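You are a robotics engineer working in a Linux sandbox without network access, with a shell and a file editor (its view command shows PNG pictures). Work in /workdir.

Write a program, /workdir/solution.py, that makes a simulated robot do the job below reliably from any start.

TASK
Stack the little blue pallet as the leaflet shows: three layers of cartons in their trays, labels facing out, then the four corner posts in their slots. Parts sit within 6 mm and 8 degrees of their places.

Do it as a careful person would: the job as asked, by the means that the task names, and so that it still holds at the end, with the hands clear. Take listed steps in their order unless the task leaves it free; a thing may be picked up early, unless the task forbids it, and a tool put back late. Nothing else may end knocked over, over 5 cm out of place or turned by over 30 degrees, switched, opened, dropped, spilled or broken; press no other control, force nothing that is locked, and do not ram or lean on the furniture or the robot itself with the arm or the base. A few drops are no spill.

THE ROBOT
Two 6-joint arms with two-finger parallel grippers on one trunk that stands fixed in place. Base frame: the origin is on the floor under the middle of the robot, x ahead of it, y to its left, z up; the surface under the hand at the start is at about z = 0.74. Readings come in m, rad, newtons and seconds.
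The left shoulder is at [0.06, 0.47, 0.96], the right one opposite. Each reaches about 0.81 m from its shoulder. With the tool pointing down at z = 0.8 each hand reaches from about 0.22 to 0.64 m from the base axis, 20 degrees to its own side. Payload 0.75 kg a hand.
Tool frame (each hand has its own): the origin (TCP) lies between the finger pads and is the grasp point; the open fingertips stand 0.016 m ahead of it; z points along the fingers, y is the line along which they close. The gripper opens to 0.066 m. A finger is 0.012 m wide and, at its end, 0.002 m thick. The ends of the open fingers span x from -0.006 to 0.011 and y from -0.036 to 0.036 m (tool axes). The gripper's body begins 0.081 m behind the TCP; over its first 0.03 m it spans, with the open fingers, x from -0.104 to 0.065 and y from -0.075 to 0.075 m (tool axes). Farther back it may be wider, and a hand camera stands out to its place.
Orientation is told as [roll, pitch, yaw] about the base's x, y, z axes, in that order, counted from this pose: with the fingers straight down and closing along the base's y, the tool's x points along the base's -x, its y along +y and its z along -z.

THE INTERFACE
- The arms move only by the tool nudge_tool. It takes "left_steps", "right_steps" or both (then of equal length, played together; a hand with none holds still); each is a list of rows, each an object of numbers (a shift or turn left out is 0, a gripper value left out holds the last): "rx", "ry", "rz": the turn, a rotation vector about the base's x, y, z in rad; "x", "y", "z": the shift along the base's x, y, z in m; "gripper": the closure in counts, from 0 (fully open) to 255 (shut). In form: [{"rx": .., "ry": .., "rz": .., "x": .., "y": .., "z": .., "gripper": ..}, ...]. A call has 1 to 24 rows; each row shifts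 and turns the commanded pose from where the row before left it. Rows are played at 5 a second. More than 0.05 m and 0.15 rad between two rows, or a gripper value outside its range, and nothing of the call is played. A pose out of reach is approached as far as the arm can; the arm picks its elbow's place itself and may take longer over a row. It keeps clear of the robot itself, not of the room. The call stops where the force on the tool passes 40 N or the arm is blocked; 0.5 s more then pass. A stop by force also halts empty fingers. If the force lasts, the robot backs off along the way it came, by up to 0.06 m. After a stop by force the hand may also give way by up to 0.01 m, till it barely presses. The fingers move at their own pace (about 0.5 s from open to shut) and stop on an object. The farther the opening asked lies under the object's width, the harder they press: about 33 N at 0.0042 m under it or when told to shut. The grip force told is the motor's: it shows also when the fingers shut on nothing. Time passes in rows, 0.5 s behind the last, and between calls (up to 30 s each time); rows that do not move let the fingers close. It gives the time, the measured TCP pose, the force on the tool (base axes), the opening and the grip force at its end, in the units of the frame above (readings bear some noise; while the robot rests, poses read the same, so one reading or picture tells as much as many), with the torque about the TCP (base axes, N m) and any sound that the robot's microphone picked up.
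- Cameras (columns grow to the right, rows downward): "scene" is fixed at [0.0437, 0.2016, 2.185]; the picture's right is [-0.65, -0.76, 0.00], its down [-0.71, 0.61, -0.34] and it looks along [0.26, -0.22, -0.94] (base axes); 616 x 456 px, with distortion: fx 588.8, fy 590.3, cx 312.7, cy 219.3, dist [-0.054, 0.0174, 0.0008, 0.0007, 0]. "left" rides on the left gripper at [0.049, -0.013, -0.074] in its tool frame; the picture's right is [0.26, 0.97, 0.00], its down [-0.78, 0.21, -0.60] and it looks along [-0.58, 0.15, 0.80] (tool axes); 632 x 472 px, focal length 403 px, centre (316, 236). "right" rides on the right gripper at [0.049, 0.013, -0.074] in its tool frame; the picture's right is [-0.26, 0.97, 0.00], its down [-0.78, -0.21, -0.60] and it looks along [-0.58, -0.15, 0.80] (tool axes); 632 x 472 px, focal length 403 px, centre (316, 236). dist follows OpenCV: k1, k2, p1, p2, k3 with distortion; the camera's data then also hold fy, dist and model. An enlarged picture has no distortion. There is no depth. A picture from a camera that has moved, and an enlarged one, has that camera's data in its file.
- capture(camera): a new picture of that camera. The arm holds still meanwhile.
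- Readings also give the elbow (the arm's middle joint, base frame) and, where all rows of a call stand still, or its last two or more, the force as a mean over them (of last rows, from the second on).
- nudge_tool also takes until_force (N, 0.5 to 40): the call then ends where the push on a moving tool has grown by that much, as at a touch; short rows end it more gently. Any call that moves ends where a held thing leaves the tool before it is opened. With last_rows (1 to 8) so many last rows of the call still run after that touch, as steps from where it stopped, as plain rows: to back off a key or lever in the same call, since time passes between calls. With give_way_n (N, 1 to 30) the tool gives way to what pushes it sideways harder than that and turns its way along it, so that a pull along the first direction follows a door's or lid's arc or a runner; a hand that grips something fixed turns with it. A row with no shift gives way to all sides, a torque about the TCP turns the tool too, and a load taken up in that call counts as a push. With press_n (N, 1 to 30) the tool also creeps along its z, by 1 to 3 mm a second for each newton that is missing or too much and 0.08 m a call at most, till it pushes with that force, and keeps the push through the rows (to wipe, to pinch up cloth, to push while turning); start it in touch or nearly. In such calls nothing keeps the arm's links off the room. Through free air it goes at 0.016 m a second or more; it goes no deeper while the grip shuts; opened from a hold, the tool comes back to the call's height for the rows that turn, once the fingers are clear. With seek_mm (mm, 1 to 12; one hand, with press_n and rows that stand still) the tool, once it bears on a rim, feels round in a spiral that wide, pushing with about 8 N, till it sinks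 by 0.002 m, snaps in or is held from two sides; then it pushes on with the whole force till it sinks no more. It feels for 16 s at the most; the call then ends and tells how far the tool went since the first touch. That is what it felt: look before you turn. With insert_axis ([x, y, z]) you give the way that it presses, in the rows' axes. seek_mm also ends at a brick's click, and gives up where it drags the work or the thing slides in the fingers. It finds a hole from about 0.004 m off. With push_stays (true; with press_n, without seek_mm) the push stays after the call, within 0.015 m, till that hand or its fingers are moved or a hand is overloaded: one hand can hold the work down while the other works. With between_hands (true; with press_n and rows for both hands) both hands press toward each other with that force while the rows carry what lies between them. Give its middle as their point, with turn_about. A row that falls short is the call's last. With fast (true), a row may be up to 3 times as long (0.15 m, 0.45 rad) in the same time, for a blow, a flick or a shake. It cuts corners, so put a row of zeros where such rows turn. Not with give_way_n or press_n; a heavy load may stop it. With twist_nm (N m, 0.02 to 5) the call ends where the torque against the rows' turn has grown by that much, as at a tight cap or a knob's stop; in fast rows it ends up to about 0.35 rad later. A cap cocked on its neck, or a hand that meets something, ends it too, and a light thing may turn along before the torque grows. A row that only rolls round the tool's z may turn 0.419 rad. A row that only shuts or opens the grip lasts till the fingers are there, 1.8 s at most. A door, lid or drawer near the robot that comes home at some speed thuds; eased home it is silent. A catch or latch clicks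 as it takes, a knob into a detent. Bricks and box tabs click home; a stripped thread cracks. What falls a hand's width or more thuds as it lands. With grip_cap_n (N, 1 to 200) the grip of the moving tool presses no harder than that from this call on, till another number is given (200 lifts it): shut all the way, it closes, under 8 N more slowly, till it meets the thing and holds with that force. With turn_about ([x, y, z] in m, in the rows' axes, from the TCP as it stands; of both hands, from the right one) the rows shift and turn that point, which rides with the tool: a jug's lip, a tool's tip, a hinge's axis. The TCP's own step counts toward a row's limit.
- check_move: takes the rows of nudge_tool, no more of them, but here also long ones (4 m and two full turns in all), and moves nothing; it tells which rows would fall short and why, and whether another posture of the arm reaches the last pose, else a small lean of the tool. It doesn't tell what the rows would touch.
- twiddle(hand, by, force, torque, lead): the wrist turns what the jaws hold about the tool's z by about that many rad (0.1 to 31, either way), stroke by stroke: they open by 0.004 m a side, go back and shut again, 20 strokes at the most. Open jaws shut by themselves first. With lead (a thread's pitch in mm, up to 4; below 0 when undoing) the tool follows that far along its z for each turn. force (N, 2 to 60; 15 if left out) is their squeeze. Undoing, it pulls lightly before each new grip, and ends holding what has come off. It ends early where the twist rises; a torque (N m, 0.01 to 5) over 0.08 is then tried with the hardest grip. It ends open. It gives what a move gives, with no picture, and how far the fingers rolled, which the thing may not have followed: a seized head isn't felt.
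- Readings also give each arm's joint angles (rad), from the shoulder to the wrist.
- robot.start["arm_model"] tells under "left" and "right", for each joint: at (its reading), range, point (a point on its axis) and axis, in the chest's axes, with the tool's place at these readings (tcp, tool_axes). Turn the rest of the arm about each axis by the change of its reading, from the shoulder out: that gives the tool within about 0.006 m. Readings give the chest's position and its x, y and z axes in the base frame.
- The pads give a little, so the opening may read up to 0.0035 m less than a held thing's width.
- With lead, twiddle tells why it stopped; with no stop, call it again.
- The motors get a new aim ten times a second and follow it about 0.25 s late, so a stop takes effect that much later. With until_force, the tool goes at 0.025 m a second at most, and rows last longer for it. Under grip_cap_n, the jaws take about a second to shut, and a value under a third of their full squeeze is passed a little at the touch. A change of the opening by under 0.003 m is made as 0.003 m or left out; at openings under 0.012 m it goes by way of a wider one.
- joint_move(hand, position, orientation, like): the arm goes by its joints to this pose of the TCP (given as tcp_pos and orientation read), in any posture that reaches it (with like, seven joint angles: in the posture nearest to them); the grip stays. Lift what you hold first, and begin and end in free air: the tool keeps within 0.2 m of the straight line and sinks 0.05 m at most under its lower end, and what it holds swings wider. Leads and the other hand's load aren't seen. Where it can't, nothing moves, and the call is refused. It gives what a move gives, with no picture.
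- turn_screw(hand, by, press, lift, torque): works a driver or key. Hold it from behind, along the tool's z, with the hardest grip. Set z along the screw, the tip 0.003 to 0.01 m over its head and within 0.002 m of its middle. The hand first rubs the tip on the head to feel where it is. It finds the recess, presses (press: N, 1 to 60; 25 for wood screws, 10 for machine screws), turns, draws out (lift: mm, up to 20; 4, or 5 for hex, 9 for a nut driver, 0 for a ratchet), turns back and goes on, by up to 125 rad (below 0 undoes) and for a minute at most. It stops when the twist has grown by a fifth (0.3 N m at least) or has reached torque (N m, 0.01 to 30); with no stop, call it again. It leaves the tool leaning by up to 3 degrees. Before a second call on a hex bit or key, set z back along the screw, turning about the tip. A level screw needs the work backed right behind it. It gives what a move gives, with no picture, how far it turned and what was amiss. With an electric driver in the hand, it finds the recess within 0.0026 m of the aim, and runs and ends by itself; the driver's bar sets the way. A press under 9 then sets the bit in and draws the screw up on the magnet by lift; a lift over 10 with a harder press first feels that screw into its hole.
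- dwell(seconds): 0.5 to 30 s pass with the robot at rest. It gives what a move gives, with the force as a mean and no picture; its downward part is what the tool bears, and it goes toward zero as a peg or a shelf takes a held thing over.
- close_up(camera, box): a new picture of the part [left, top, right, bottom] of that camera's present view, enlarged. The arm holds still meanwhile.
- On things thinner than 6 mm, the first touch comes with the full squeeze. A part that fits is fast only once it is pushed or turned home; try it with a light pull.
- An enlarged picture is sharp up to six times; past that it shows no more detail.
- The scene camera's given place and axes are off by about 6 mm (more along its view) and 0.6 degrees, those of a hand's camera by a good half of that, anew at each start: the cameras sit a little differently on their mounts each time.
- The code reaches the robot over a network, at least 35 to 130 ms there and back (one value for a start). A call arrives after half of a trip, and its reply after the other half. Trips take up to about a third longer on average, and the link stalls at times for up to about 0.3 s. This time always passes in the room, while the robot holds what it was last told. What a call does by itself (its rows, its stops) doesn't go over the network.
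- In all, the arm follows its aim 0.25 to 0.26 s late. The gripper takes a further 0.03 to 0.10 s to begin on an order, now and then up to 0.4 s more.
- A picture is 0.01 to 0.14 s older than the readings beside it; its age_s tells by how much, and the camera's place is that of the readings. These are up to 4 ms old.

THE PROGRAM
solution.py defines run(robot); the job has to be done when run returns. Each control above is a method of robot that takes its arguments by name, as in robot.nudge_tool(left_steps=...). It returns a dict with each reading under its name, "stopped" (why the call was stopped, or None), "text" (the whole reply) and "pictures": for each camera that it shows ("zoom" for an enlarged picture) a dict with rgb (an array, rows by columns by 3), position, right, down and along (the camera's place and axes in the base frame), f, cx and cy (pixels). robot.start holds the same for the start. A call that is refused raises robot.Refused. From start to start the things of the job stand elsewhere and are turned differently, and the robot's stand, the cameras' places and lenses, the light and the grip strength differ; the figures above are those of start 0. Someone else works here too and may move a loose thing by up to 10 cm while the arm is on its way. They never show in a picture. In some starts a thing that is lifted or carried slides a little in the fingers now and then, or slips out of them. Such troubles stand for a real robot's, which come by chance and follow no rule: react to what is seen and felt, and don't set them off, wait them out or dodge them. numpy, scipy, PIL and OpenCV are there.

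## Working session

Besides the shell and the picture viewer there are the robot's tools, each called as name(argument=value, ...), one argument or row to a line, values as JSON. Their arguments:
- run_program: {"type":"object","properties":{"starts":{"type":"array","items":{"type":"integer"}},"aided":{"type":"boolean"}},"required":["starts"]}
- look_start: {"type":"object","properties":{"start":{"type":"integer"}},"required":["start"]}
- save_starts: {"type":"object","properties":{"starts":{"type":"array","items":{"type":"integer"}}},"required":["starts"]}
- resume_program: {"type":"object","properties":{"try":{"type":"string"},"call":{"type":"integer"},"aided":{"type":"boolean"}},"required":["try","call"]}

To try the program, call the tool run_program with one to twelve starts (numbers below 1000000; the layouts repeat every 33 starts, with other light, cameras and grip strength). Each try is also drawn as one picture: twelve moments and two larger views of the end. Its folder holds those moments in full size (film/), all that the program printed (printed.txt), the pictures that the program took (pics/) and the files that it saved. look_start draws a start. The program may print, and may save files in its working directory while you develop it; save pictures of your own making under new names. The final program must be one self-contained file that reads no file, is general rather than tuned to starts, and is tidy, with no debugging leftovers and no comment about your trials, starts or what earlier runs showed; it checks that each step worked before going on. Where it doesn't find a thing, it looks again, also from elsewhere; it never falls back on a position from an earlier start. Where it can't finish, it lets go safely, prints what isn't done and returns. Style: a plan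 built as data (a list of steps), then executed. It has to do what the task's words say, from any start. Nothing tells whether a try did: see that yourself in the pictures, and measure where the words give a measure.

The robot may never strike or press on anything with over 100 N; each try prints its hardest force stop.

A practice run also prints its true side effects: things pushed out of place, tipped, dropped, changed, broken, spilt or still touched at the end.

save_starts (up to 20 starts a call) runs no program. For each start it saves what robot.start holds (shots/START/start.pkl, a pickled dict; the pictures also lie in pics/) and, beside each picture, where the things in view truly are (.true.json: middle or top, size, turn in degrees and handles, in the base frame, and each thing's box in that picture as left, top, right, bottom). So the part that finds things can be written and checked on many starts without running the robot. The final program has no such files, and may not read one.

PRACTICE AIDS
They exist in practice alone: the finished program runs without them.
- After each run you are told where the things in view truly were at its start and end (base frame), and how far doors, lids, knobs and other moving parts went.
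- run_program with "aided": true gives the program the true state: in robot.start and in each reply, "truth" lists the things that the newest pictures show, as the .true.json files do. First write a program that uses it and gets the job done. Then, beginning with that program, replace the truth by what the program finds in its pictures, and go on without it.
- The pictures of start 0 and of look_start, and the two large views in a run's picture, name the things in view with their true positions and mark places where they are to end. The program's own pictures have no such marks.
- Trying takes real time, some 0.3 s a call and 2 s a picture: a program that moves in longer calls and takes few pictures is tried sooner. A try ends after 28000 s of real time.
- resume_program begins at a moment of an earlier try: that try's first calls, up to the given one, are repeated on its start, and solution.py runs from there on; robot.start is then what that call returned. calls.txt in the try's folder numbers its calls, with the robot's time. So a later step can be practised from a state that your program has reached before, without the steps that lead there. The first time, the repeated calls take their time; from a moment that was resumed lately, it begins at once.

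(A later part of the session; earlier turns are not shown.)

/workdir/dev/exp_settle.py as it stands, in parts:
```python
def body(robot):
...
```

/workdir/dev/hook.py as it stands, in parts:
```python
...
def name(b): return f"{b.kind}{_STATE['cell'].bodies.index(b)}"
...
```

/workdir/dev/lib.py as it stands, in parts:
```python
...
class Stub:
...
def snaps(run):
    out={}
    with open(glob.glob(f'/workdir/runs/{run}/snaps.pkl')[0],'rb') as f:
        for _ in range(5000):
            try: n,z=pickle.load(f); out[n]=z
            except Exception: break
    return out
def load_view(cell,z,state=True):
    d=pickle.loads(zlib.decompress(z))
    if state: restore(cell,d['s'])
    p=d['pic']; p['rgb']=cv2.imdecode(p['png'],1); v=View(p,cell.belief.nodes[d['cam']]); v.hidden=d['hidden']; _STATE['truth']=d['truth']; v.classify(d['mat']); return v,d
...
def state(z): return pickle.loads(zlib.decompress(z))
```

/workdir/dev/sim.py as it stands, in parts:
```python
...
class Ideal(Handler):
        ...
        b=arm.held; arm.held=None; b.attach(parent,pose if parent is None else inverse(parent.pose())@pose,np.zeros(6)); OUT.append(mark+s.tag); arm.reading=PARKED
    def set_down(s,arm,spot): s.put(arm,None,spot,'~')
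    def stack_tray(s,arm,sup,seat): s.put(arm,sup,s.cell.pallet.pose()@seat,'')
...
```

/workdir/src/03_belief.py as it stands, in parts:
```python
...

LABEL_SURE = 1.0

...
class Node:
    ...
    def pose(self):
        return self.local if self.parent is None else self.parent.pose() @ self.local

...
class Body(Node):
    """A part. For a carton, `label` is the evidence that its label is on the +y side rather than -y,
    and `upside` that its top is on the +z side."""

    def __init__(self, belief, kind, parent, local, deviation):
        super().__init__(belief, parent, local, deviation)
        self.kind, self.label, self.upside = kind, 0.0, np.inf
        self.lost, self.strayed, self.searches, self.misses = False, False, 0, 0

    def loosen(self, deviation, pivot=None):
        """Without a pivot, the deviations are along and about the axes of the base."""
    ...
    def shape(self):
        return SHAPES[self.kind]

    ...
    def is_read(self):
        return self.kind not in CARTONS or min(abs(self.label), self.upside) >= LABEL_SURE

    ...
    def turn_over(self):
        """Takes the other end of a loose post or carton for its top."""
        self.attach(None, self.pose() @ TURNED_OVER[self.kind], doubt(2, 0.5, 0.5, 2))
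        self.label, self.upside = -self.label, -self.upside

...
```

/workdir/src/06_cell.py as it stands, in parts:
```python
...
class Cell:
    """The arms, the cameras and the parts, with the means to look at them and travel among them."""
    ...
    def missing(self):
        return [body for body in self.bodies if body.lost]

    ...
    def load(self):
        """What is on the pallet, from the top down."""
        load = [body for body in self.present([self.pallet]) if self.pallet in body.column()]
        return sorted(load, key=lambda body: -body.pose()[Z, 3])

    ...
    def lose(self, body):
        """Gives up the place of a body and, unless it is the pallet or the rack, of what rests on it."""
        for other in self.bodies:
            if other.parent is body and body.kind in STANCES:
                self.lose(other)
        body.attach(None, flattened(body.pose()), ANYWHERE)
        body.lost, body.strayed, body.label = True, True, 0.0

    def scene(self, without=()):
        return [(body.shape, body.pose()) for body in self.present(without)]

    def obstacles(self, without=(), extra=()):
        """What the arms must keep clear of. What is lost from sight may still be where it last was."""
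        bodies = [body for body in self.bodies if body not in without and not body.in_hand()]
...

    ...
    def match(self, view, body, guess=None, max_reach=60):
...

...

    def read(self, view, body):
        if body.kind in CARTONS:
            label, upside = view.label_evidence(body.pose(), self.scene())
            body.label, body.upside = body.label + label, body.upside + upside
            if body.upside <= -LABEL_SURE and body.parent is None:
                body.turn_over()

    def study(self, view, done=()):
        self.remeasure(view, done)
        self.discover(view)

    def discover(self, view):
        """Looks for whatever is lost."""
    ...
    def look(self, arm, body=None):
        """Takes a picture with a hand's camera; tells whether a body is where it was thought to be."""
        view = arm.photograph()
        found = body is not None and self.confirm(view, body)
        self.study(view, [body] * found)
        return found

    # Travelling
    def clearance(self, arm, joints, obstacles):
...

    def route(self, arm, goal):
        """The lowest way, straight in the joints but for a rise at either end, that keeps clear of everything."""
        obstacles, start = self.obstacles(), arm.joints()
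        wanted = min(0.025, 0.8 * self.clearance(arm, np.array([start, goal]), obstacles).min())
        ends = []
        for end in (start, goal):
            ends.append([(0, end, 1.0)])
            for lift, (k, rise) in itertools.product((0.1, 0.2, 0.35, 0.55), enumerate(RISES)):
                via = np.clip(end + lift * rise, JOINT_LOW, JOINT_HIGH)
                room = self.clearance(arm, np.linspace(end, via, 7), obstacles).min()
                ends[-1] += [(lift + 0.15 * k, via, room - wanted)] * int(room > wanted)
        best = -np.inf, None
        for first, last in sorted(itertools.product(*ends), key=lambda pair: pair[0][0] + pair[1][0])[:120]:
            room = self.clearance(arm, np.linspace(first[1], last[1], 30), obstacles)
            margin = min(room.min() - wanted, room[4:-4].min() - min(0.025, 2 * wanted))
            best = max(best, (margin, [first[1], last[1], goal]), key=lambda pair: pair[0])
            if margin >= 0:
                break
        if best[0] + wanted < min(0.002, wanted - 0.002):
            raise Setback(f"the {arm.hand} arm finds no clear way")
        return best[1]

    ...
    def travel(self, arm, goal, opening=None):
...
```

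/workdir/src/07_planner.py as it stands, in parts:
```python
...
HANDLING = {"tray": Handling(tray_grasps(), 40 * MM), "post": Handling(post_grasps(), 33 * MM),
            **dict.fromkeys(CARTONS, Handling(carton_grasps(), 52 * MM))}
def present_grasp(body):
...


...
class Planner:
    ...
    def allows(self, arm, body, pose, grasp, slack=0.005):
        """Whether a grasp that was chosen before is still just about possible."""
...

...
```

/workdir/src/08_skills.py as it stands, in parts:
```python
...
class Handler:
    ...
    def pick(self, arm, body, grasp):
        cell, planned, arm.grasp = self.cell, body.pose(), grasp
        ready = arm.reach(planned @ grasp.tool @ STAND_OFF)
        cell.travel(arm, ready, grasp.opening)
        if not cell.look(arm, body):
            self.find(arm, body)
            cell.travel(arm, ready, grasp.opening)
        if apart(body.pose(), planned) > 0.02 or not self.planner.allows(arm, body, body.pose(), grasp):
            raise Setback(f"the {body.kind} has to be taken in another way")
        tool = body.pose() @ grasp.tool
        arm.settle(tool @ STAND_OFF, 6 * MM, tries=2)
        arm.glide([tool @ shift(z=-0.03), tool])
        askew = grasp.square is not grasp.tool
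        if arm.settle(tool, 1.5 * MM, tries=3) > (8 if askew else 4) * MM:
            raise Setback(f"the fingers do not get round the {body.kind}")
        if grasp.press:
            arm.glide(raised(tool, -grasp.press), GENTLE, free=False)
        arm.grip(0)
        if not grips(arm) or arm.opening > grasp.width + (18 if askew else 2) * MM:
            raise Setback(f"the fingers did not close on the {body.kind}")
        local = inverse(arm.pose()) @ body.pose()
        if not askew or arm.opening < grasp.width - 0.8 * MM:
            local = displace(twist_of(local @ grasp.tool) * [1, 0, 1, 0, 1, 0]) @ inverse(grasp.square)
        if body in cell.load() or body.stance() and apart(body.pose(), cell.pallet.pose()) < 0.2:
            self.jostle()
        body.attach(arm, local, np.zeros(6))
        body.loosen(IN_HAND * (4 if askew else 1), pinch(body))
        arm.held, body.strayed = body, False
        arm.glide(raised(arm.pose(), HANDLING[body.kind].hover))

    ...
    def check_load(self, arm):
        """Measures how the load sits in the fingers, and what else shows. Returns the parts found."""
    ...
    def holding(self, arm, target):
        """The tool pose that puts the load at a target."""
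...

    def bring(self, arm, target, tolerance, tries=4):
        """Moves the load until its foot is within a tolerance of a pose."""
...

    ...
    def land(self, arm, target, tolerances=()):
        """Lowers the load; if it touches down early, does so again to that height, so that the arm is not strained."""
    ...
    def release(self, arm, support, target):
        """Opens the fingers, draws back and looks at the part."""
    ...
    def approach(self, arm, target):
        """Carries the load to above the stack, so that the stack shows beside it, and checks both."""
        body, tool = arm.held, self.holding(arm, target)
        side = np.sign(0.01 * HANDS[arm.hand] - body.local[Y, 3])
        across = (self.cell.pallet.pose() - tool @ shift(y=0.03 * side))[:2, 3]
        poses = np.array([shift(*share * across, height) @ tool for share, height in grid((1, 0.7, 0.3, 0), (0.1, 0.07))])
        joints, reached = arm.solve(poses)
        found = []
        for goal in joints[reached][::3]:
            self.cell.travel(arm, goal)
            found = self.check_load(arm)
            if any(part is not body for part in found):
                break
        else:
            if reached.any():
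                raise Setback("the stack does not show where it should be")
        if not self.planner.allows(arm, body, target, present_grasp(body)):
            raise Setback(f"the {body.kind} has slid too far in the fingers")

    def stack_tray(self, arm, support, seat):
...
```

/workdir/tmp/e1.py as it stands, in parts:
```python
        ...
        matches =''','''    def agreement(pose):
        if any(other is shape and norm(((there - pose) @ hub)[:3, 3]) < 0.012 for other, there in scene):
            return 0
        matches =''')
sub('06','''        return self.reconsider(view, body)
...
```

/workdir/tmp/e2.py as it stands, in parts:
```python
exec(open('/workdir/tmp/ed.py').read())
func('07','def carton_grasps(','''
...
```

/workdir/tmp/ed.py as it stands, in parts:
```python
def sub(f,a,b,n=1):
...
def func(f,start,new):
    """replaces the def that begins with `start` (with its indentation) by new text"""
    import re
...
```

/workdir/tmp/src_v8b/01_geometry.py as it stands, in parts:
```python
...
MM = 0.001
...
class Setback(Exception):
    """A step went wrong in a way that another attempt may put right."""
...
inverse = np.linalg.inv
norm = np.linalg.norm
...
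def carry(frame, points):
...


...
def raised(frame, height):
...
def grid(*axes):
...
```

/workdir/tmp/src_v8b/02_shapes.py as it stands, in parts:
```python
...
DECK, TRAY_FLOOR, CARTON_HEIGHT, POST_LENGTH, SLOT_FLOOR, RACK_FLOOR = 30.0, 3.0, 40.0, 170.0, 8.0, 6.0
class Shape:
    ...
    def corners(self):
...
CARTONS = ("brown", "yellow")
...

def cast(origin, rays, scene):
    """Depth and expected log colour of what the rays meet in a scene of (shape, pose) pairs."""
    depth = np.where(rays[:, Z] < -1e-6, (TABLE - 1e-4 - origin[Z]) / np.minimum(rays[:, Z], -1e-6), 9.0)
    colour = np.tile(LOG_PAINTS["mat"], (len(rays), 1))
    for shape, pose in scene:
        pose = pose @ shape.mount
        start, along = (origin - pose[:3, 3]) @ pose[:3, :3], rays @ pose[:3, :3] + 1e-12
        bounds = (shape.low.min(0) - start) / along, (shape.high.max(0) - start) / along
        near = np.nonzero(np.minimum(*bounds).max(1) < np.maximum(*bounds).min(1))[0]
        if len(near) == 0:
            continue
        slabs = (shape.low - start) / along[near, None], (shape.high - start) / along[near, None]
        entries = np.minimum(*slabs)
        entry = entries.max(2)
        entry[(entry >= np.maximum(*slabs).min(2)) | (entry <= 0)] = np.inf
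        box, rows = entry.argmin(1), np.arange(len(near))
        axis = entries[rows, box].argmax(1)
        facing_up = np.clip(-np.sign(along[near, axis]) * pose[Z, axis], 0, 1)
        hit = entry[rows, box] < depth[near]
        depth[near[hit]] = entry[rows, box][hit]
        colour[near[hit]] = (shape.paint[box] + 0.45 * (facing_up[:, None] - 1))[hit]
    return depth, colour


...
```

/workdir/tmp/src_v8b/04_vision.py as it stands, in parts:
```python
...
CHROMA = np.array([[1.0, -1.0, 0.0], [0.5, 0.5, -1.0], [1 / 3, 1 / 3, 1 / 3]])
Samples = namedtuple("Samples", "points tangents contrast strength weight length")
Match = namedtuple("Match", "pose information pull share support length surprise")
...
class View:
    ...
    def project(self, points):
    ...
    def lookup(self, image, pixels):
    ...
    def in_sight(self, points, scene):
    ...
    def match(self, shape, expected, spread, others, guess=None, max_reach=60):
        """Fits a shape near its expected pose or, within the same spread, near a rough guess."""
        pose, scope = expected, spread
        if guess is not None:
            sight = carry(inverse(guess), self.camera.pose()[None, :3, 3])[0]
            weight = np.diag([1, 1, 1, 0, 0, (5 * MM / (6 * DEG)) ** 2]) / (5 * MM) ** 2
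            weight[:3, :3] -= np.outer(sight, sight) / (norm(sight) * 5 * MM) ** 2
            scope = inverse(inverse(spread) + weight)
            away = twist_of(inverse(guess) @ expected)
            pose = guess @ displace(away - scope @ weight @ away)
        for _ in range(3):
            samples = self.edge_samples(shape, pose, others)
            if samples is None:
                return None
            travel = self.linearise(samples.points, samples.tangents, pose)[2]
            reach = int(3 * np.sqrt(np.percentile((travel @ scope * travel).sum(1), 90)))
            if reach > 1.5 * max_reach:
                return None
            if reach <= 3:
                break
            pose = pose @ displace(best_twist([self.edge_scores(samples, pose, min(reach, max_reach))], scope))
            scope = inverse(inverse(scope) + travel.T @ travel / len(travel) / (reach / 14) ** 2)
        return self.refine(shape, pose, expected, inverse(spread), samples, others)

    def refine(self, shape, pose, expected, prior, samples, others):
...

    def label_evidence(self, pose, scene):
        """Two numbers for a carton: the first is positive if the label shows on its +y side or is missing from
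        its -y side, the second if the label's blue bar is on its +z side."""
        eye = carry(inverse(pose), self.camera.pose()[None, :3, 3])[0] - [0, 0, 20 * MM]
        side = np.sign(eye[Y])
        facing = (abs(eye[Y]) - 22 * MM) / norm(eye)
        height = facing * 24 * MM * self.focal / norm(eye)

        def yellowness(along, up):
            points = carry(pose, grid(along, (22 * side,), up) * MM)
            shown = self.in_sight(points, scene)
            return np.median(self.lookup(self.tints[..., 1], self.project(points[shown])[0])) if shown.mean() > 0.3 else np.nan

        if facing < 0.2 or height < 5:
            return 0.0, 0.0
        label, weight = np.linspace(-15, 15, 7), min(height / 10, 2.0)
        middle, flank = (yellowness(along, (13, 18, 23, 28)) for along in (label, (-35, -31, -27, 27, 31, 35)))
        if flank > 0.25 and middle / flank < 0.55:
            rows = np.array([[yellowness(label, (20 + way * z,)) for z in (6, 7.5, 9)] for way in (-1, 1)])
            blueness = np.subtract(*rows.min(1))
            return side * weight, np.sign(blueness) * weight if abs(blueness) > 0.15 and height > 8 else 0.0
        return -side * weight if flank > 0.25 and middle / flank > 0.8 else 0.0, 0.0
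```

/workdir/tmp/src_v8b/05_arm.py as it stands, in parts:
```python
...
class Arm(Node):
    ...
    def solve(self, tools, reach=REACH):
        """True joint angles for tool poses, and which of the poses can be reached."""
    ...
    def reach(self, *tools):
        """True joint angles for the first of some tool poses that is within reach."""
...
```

```bash
cd /workdir; cat > tmp/e3.py <<'E'
exec(open('/workdir/tmp/ed.py').read())
# duplicates
sub('04z','''        if any(other is shape and norm(((there - pose) @ hub)[:3, 3]) < 0.012 for other, there in scene):
            return 0
''','')
sub('02','''def cast(origin, rays, scene):''','''def is_taken(shape, pose, scene):
    """Whether a thing of the same form is already known to be at a pose."""
    middle = np.r_[shape.corners().mean(0), 1]
    return any(np.array_equal(other.high, shape.high) and norm((there - pose) @ middle) < 0.012 for other, there in scene)


def cast(origin, rays, scene):''')
sub('04_','''        return self.refine(shape, pose, expected, inverse(spread), samples, others)
''','''        match = self.refine(shape, pose, expected, inverse(spread), samples, others)
        return None if is_taken(shape, match.pose, others) else match
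''')
# colour
sub('04_','''    def label_evidence(self, pose, scene):''','''    def colour_evidence(self, kind, pose, scene):
        """Positive if a carton shows the colour of its kind rather than the other one; the nearer, the surer."""
        points = carry(pose, BARE_CARD)
        pixels = self.project(points[self.in_sight(points, scene)])[0]
        own, card = (np.count_nonzero(self.lookup(self.colours[colour], pixels)) for colour in (kind, "card"))
        return (2 * own - card) / 12 * min(MM * self.focal / norm((pose - self.camera.pose())[:3, 3]), 1) ** 2

    def label_evidence(self, pose, scene):''')
sub('04_','''Samples = namedtuple''','''BARE_CARD = np.vstack([grid(np.linspace(-34, 34, 6), (-15, 15), (0, CARTON_HEIGHT)),
                       grid((-32, 32), (-21.6, 21.6), (10, 20, 30))]) * MM
Samples = namedtuple''')
sub('03','''    """A part. For a carton, `label` is the evidence that its label is on the +y side rather than -y,
    and `upside` that its top is on the +z side."""''','''    """A part. For a carton, `colour` is the evidence that it is of its kind, `label` that its label is on
    the +y side rather than -y, and `upside` that its top is on the +z side."""''')
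sub('03','self.kind, self.label, self.upside = kind, 0.0, np.inf','self.kind, self.colour, self.label, self.upside = kind, 0.0, 0.0, np.inf')
sub('03','min(abs(self.label), self.upside) >= LABEL_SURE','min(self.colour, abs(self.label), self.upside) >= SURE')
for f in ('03','06'): sub(f,'LABEL_SURE','SURE',9)
sub('06','body.lost, body.strayed, body.label = True, True, 0.0','body.lost, body.strayed, body.colour, body.label = True, True, 0.0, 0.0')
func('06','    def read(self, view, body)','''
    def read(self, view, body):
        """Gathers the evidence about a carton. One that proves to be of the other colour has to be found anew."""
        if body.kind in CARTONS:
            label, upside = view.label_evidence(body.pose(), self.scene())
            body.label, body.upside = body.label + label, body.upside + upside
            body.colour += view.colour_evidence(body.kind, body.pose(), self.scene())
            if body.upside <= -SURE and body.parent is None:
                body.turn_over()
            if body.colour <= -SURE / 2 and body.parent is None:
                self.lose(body)
''')
sub('06','''        self.study(view, [body] * found)
        return found
''','''        self.study(view, [body] * found)
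        return found and not body.lost
''')
# room
sub('08','(8 if askew else 4) * MM','(8 if body.kind in CARTONS else 4) * MM')
func('08','    def set_down(','''
    def check_room(self, arm, target):
        if not self.planner.allows(arm, arm.held, target, present_grasp(arm.held)):
            raise Setback(f"the hand has no room with the {arm.held.kind} held like this")

    def set_down(self, arm, spot):
        self.check_room(arm, spot)
        self.cell.travel(arm, arm.reach(self.holding(arm, raised(spot, HANDLING[arm.held.kind].hover))))
        self.check_load(arm)
        self.check_room(arm, spot)
        self.bring(arm, raised(spot, 0.008), 3 * MM, 2)
        self.land(arm, spot)
        self.release(arm, None, spot)
''')
sub('08','''        if not self.planner.allows(arm, body, target, present_grasp(body)):
            raise Setback(f"the {body.kind} has slid too far in the fingers")
''','''        self.check_room(arm, target)
''')
sub('08','''        joints, reached = arm.solve(poses)
        found = []
''','''        joints, reached = arm.solve(poses)
        reached &= self.cell.clearance(arm, joints, self.cell.obstacles()) > 0.012
''')
sub('06','''        wanted = min(0.025, 0.8 * self.clearance(arm, np.array([start, goal]), obstacles).min())
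''','''        here, there = self.clearance(arm, np.array([start, goal]), obstacles)
        wanted = min(0.025, 0.8 * here, 0.8 * there)
''')
sub('06','if best[0] + wanted < min(0.002, wanted - 0.002):','if best[0] + wanted < min(0.002, wanted - 0.002) or there < -0.002:')
E
python tmp/e3.py; sed -i 's/LABEL_SURE/SURE/g' dev/*.py tmp/*.py; grep -n "label" dev/sim.py | head
cat > tmp/col.py <<'E'
exec(open('/workdir/dev/lib.py').read())
D={**pickle.load(open('tmp/hue0.pkl','rb')),**pickle.load(open('tmp/hue1.pkl','rb'))}
import builtins
log=lambda *a:None
for run in sorted(D)[int(sys.argv[1])::2]:
    S=snaps(run); cell=Cell(Stub(int(run.split('start')[1]))); _STATE['cell']=cell; lost=[]
    ol=cell.lose; cell.lose=lambda b:(lost.append('%s@%d'%(name(b),n)),ol(b))
    for n in range(1,9):
        d=state(S[n])
        if d['cam']!=8: break
        v,d=load_view(cell,S[n],False); cell.study(v)
    print(run,n,'missing',[name(b) for b in cell.missing()],'lost',lost,'colour',' '.join('%.1f'%b.colour for b in cell.bodies if b.kind in CARTONS),flush=True)
E
(timeout 550 python tmp/col.py 0 > tmp/ca.txt & timeout 550 python tmp/col.py 1 > tmp/cb.txt; wait); sort tmp/ca.txt tmp/cb.txt | cut -c5-150
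```

```text
22:        b=b[0]; b.lost=False; b.local=upright(*t['centre'][:2],t['yaw']*DEG); b.label=-3
start462 5 missing [] lost [] colour 1.3 0.9 1.5 1.0 1.5 1.5 1.1 1.1 1.1 1.7 1.6 1.1
start501 8 missing ['pallet0', 'leaflet1', 'tray3', 'tray4', 'tray5', 'yellow6', 'yellow7', 'yellow8', 'yellow9', 'brown14', 'brown15', 'brown16',
start545 5 missing ['pallet0', 'leaflet1', 'tray3', 'tray4', 'tray5', 'yellow6', 'yellow7', 'yellow8', 'yellow9', 'brown10', 'brown11', 'brown12',
start576 8 missing ['pallet0', 'leaflet1', 'rack2', 'tray3', 'tray4', 'tray5', 'yellow6', 'yellow7', 'yellow8', 'yellow9', 'brown10', 'brown11', '
start596 5 missing ['pallet0', 'leaflet1', 'rack2', 'tray3', 'tray4', 'tray5', 'yellow9', 'brown10', 'brown11', 'brown12', 'brown13', 'brown14', '
start631 5 missing ['leaflet1', 'yellow8', 'yellow9', 'brown17'] lost [] colour 1.3 1.8 0.0 0.0 1.7 1.0 1.8 1.1 1.0 1.1 0.1 0.0
start678 5 missing ['pallet0', 'leaflet1', 'rack2', 'tray3', 'tray4', 'tray5', 'yellow7', 'yellow8', 'yellow9', 'brown13', 'brown14', 'brown15', '
start714 5 missing [] lost [] colour 1.4 1.7 0.8 1.5 1.5 0.9 2.1 1.9 0.9 1.7 1.7 1.6
start751 5 missing [] lost [] colour 1.6 0.8 1.4 1.0 1.1 1.7 2.5 1.7 1.6 1.6 2.2 1.6
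start770 5 missing ['pallet0', 'leaflet1', 'rack2', 'tray3', 'tray4', 'tray5', 'yellow6', 'yellow7', 'yellow8', 'yellow9', 'brown11', 'brown12', '
start820 5 missing ['leaflet1', 'brown14', 'brown15', 'brown16', 'brown17'] lost [] colour 1.0 0.6 1.1 0.8 1.7 1.3 0.9 2.0 0.0 0.0 0.0 0.0
start828 5 missing ['pallet0', 'leaflet1', 'rack2', 'tray4', 'tray5', 'yellow6', 'yellow7', 'yellow8', 'yellow9', 'brown10', 'brown11', 'brown12',
start1029 5 missing ['pallet0', 'rack2', 'tray3', 'tray4', 'tray5', 'yellow6', 'yellow7', 'yellow8', 'yellow9', 'brown10', 'brown11', 'brown12', '
start1071 5 missing ['leaflet1', 'brown17'] lost [] colour 1.3 1.1 0.9 1.1 1.0 1.5 1.5 1.4 0.9 1.2 1.4 0.0
start1091 5 missing ['pallet0', 'leaflet1', 'rack2', 'tray3', 'tray4', 'tray5', 'yellow6', 'yellow7', 'yellow8', 'yellow9', 'brown10', 'brown11', 
start1126 5 missing ['pallet0', 'tray3', 'tray4', 'tray5', 'yellow6', 'yellow7', 'yellow8', 'yellow9', 'brown10', 'brown11', 'brown12', 'brown13',
start1180 5 missing ['leaflet1', 'yellow8', 'yellow9'] lost [] colour 0.7 1.0 0.0 0.0 1.6 1.1 1.7 1.8 1.5 1.2 1.8 1.1
start1199 5 missing ['pallet0', 'leaflet1', 'tray3', 'tray4', 'tray5', 'yellow6', 'yellow7', 'yellow8', 'yellow9', 'brown10', 'brown11', 'brown12'
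start1249 5 missing ['pallet0', 'leaflet1', 'rack2', 'tray3', 'tray4', 'tray5', 'yellow6', 'yellow7', 'yellow8', 'yellow9', 'brown10', 'brown11', 
start1284 5 missing ['pallet0', 'leaflet1', 'rack2', 'tray3', 'tray4', 'tray5', 'yellow6', 'yellow7', 'yellow8', 'yellow9', 'brown10', 'brown11', 
start1300 5 missing ['leaflet1', 'yellow7', 'yellow8', 'yellow9'] lost [] colour 1.4 0.0 0.0 0.0 1.4 1.7 1.7 1.0 1.8 1.1 0.9 0.9
start1340 5 missing ['pallet0', 'leaflet1', 'rack2', 'tray3', 'tray4', 'tray5', 'yellow6', 'yellow7', 'yellow8', 'yellow9', 'brown10', 'brown11', 
start1384 5 missing ['pallet0', 'leaflet1', 'rack2', 'tray3', 'tray4', 'tray5', 'yellow6', 'yellow7', 'yellow8', 'yellow9', 'brown10', 'brown11', 
start990 5 missing ['leaflet1', 'rack2', 'yellow8', 'yellow9', 'brown16', 'brown17'] lost [] colour 1.6 1.8 0.0 0.0 1.8 1.9 1.8 1.7 1.7 1.8 0.0 0.
start1651 5 missing ['pallet0', 'leaflet1', 'rack2', 'tray3', 'tray4', 'tray5', 'yellow6', 'yellow7', 'yellow8', 'yellow9', 'brown10', 'brown11', 
start1688 5 missing ['leaflet1', 'yellow7', 'yellow8', 'yellow9', 'brown17'] lost [] colour 1.5 0.0 0.0 0.0 1.0 1.7 1.2 1.7 1.3 1.9 1.1 0.0
start1723 5 missing ['pallet0', 'rack2', 'tray3', 'tray4', 'tray5', 'yellow6', 'yellow7', 'yellow8', 'yellow9', 'brown10', 'brown11', 'brown12', '
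start1757 5 missing ['leaflet1', 'yellow8', 'yellow9'] lost [] colour 0.8 1.0 0.0 0.0 1.1 1.7 1.1 1.7 1.0 1.8 1.2 1.7
start1792 8 missing ['pallet0', 'leaflet1', 'rack2', 'tray3', 'tray4', 'tray5', 'yellow6', 'yellow7', 'yellow8', 'yellow9', 'brown12', 'brown13', 
start1827 5 missing ['pallet0', 'leaflet1', 'rack2', 'tray3', 'tray4', 'tray5', 'yellow6', 'yellow7', 'yellow8', 'yellow9', 'brown10', 'brown11', 
start1862 5 missing ['pallet0', 'leaflet1', 'rack2', 'tray3', 'tray4', 'tray5', 'yellow6', 'yellow7', 'yellow8', 'yellow9', 'brown10', 'brown11', 
start1897 5 missing ['leaflet1', 'brown12', 'brown13', 'brown14', 'brown15', 'brown16', 'brown17'] lost [] colour 1.5 0.9 0.8 1.6 1.7 2.6 0.0 0.0 
start1933 5 missing ['pallet0', 'leaflet1', 'tray3', 'tray4', 'tray5', 'yellow6', 'yellow8', 'yellow9', 'brown10', 'brown11', 'brown12', 'brown13'
start1970 8 missing ['pallet0', 'leaflet1', 'tray3', 'tray4', 'tray5', 'yellow6', 'yellow7', 'yellow8', 'yellow9', 'brown10', 'brown11', 'brown12'
start2006 5 missing ['pallet0', 'leaflet1', 'rack2', 'tray3', 'tray4', 'tray5', 'yellow6', 'yellow7', 'yellow8', 'yellow9', 'brown10', 'brown11', 
start2042 5 missing ['leaflet1', 'brown16', 'brown17'] lost ['brown15@3'] colour 1.0 1.1 0.1 0.6 1.4 1.5 1.5 1.0 0.8 -0.4 0.0 0.0
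start2200 5 missing ['yellow9'] lost [] colour 0.7 0.5 0.7 0.0 1.2 1.3 1.3 1.2 1.6 1.3 0.9 1.0
start2202 5 missing [] lost [] colour 1.4 1.0 1.2 1.6 1.6 1.1 1.3 1.2 1.7 1.7 1.0 1.1
start2205 5 missing ['pallet0', 'leaflet1', 'rack2', 'tray3', 'tray4', 'tray5', 'yellow6', 'yellow7', 'yellow8', 'yellow9', 'brown10', 'brown11', 
start2207 5 missing ['pallet0', 'leaflet1', 'rack2', 'tray3', 'tray4', 'tray5', 'yellow6', 'yellow7', 'yellow8', 'yellow9', 'brown10', 'brown11', 
start2210 5 missing ['pallet0', 'leaflet1', 'rack2', 'tray3', 'tray4', 'tray5', 'yellow6', 'yellow7', 'yellow8', 'yellow9', 'brown11', 'brown12', 
start2211 5 missing ['leaflet1', 'yellow8', 'yellow9'] lost [] colour 1.5 1.8 0.0 0.0 1.8 1.8 1.7 1.6 1.9 1.6 2.5 1.6
start2214 5 missing ['leaflet1', 'yellow7', 'yellow8', 'yellow9', 'brown17'] lost [] colour 0.8 0.0 0.0 0.0 1.7 1.3 1.2 1.5 0.9 1.8 1.9 0.0
start2217 5 missing ['pallet0', 'leaflet1', 'rack2', 'tray3', 'tray4', 'tray5', 'yellow6', 'yellow7', 'yellow8', 'yellow9', 'brown10', 'brown11', 
start2220 5 missing ['pallet0', 'leaflet1', 'rack2', 'tray3', 'tray4', 'tray5', 'yellow6', 'yellow7', 'yellow8', 'yellow9', 'brown10', 'brown11', 
start2223 5 missing ['pallet0', 'leaflet1', 'rack2', 'tray3', 'tray4', 'tray5', 'yellow6', 'yellow7', 'yellow8', 'yellow9', 'brown10', 'brown11', 
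start2226 5 missing ['leaflet1', 'tray5', 'yellow8', 'yellow9'] lost [] colour 0.7 0.9 0.0 0.0 1.4 0.9 1.0 0.9 1.1 1.1 1.2 1.6
start2229 5 missing ['pallet0', 'leaflet1', 'rack2', 'tray3', 'tray4', 'tray5', 'yellow9', 'brown14', 'brown15', 'brown16', 'brown17'] lost ['brow
start2310 5 missing ['pallet0', 'leaflet1', 'rack2', 'tray3', 'tray4', 'tray5', 'yellow6', 'yellow7', 'yellow8', 'yellow9', 'brown10', 'brown11', 
start2347 5 missing ['pallet0', 'tray3', 'tray4', 'tray5', 'yellow6', 'yellow7', 'yellow8', 'yellow9', 'brown10', 'brown11', 'brown12', 'brown13',
start2382 5 missing ['leaflet1', 'yellow9'] lost [] colour 1.2 1.0 1.1 0.0 1.0 1.7 1.3 1.0 1.2 1.3 1.9 1.5
start2422 5 missing [] lost [] colour 0.5 0.5 1.4 1.0 0.5 0.9 1.5 1.5 0.9 1.6 0.9 0.9
start2457 5 missing ['pallet0', 'leaflet1', 'rack2', 'tray3', 'tray4', 'tray5', 'yellow6', 'yellow7', 'yellow8', 'yellow9', 'brown10', 'brown11', 
start2492 5 missing ['pallet0', 'leaflet1', 'tray3', 'tray4', 'tray5', 'yellow6', 'yellow7', 'yellow8', 'yellow9', 'brown10', 'brown11', 'brown12'
start2528 5 missing ['pallet0', 'leaflet1', 'tray3', 'tray4', 'tray5', 'yellow6', 'yellow7', 'yellow8', 'yellow9', 'brown11', 'brown12', 'brown13'
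start2564 5 missing ['pallet0', 'leaflet1', 'rack2', 'tray3', 'tray4', 'tray5', 'yellow6', 'yellow7', 'yellow8', 'yellow9', 'brown10', 'brown11', 
start2600 8 missing ['pallet0', 'leaflet1', 'rack2', 'tray3', 'tray4', 'tray5', 'yellow7', 'yellow8', 'yellow9', 'brown14', 'brown16', 'brown17'] 
start2635 5 missing ['yellow9'] lost [] colour 0.5 0.9 0.9 0.0 1.0 1.3 0.9 1.3 0.8 0.8 1.2 1.4
start2670 5 missing ['pallet0', 'leaflet1', 'rack2', 'tray3', 'tray4', 'tray5', 'yellow7', 'yellow8', 'yellow9', 'brown10', 'brown11', 'brown12', 
start2704 5 missing ['pallet0', 'leaflet1', 'rack2', 'tray3', 'tray4', 'tray5', 'yellow6', 'yellow7', 'yellow8', 'yellow9', 'brown10', 'brown11', 
```

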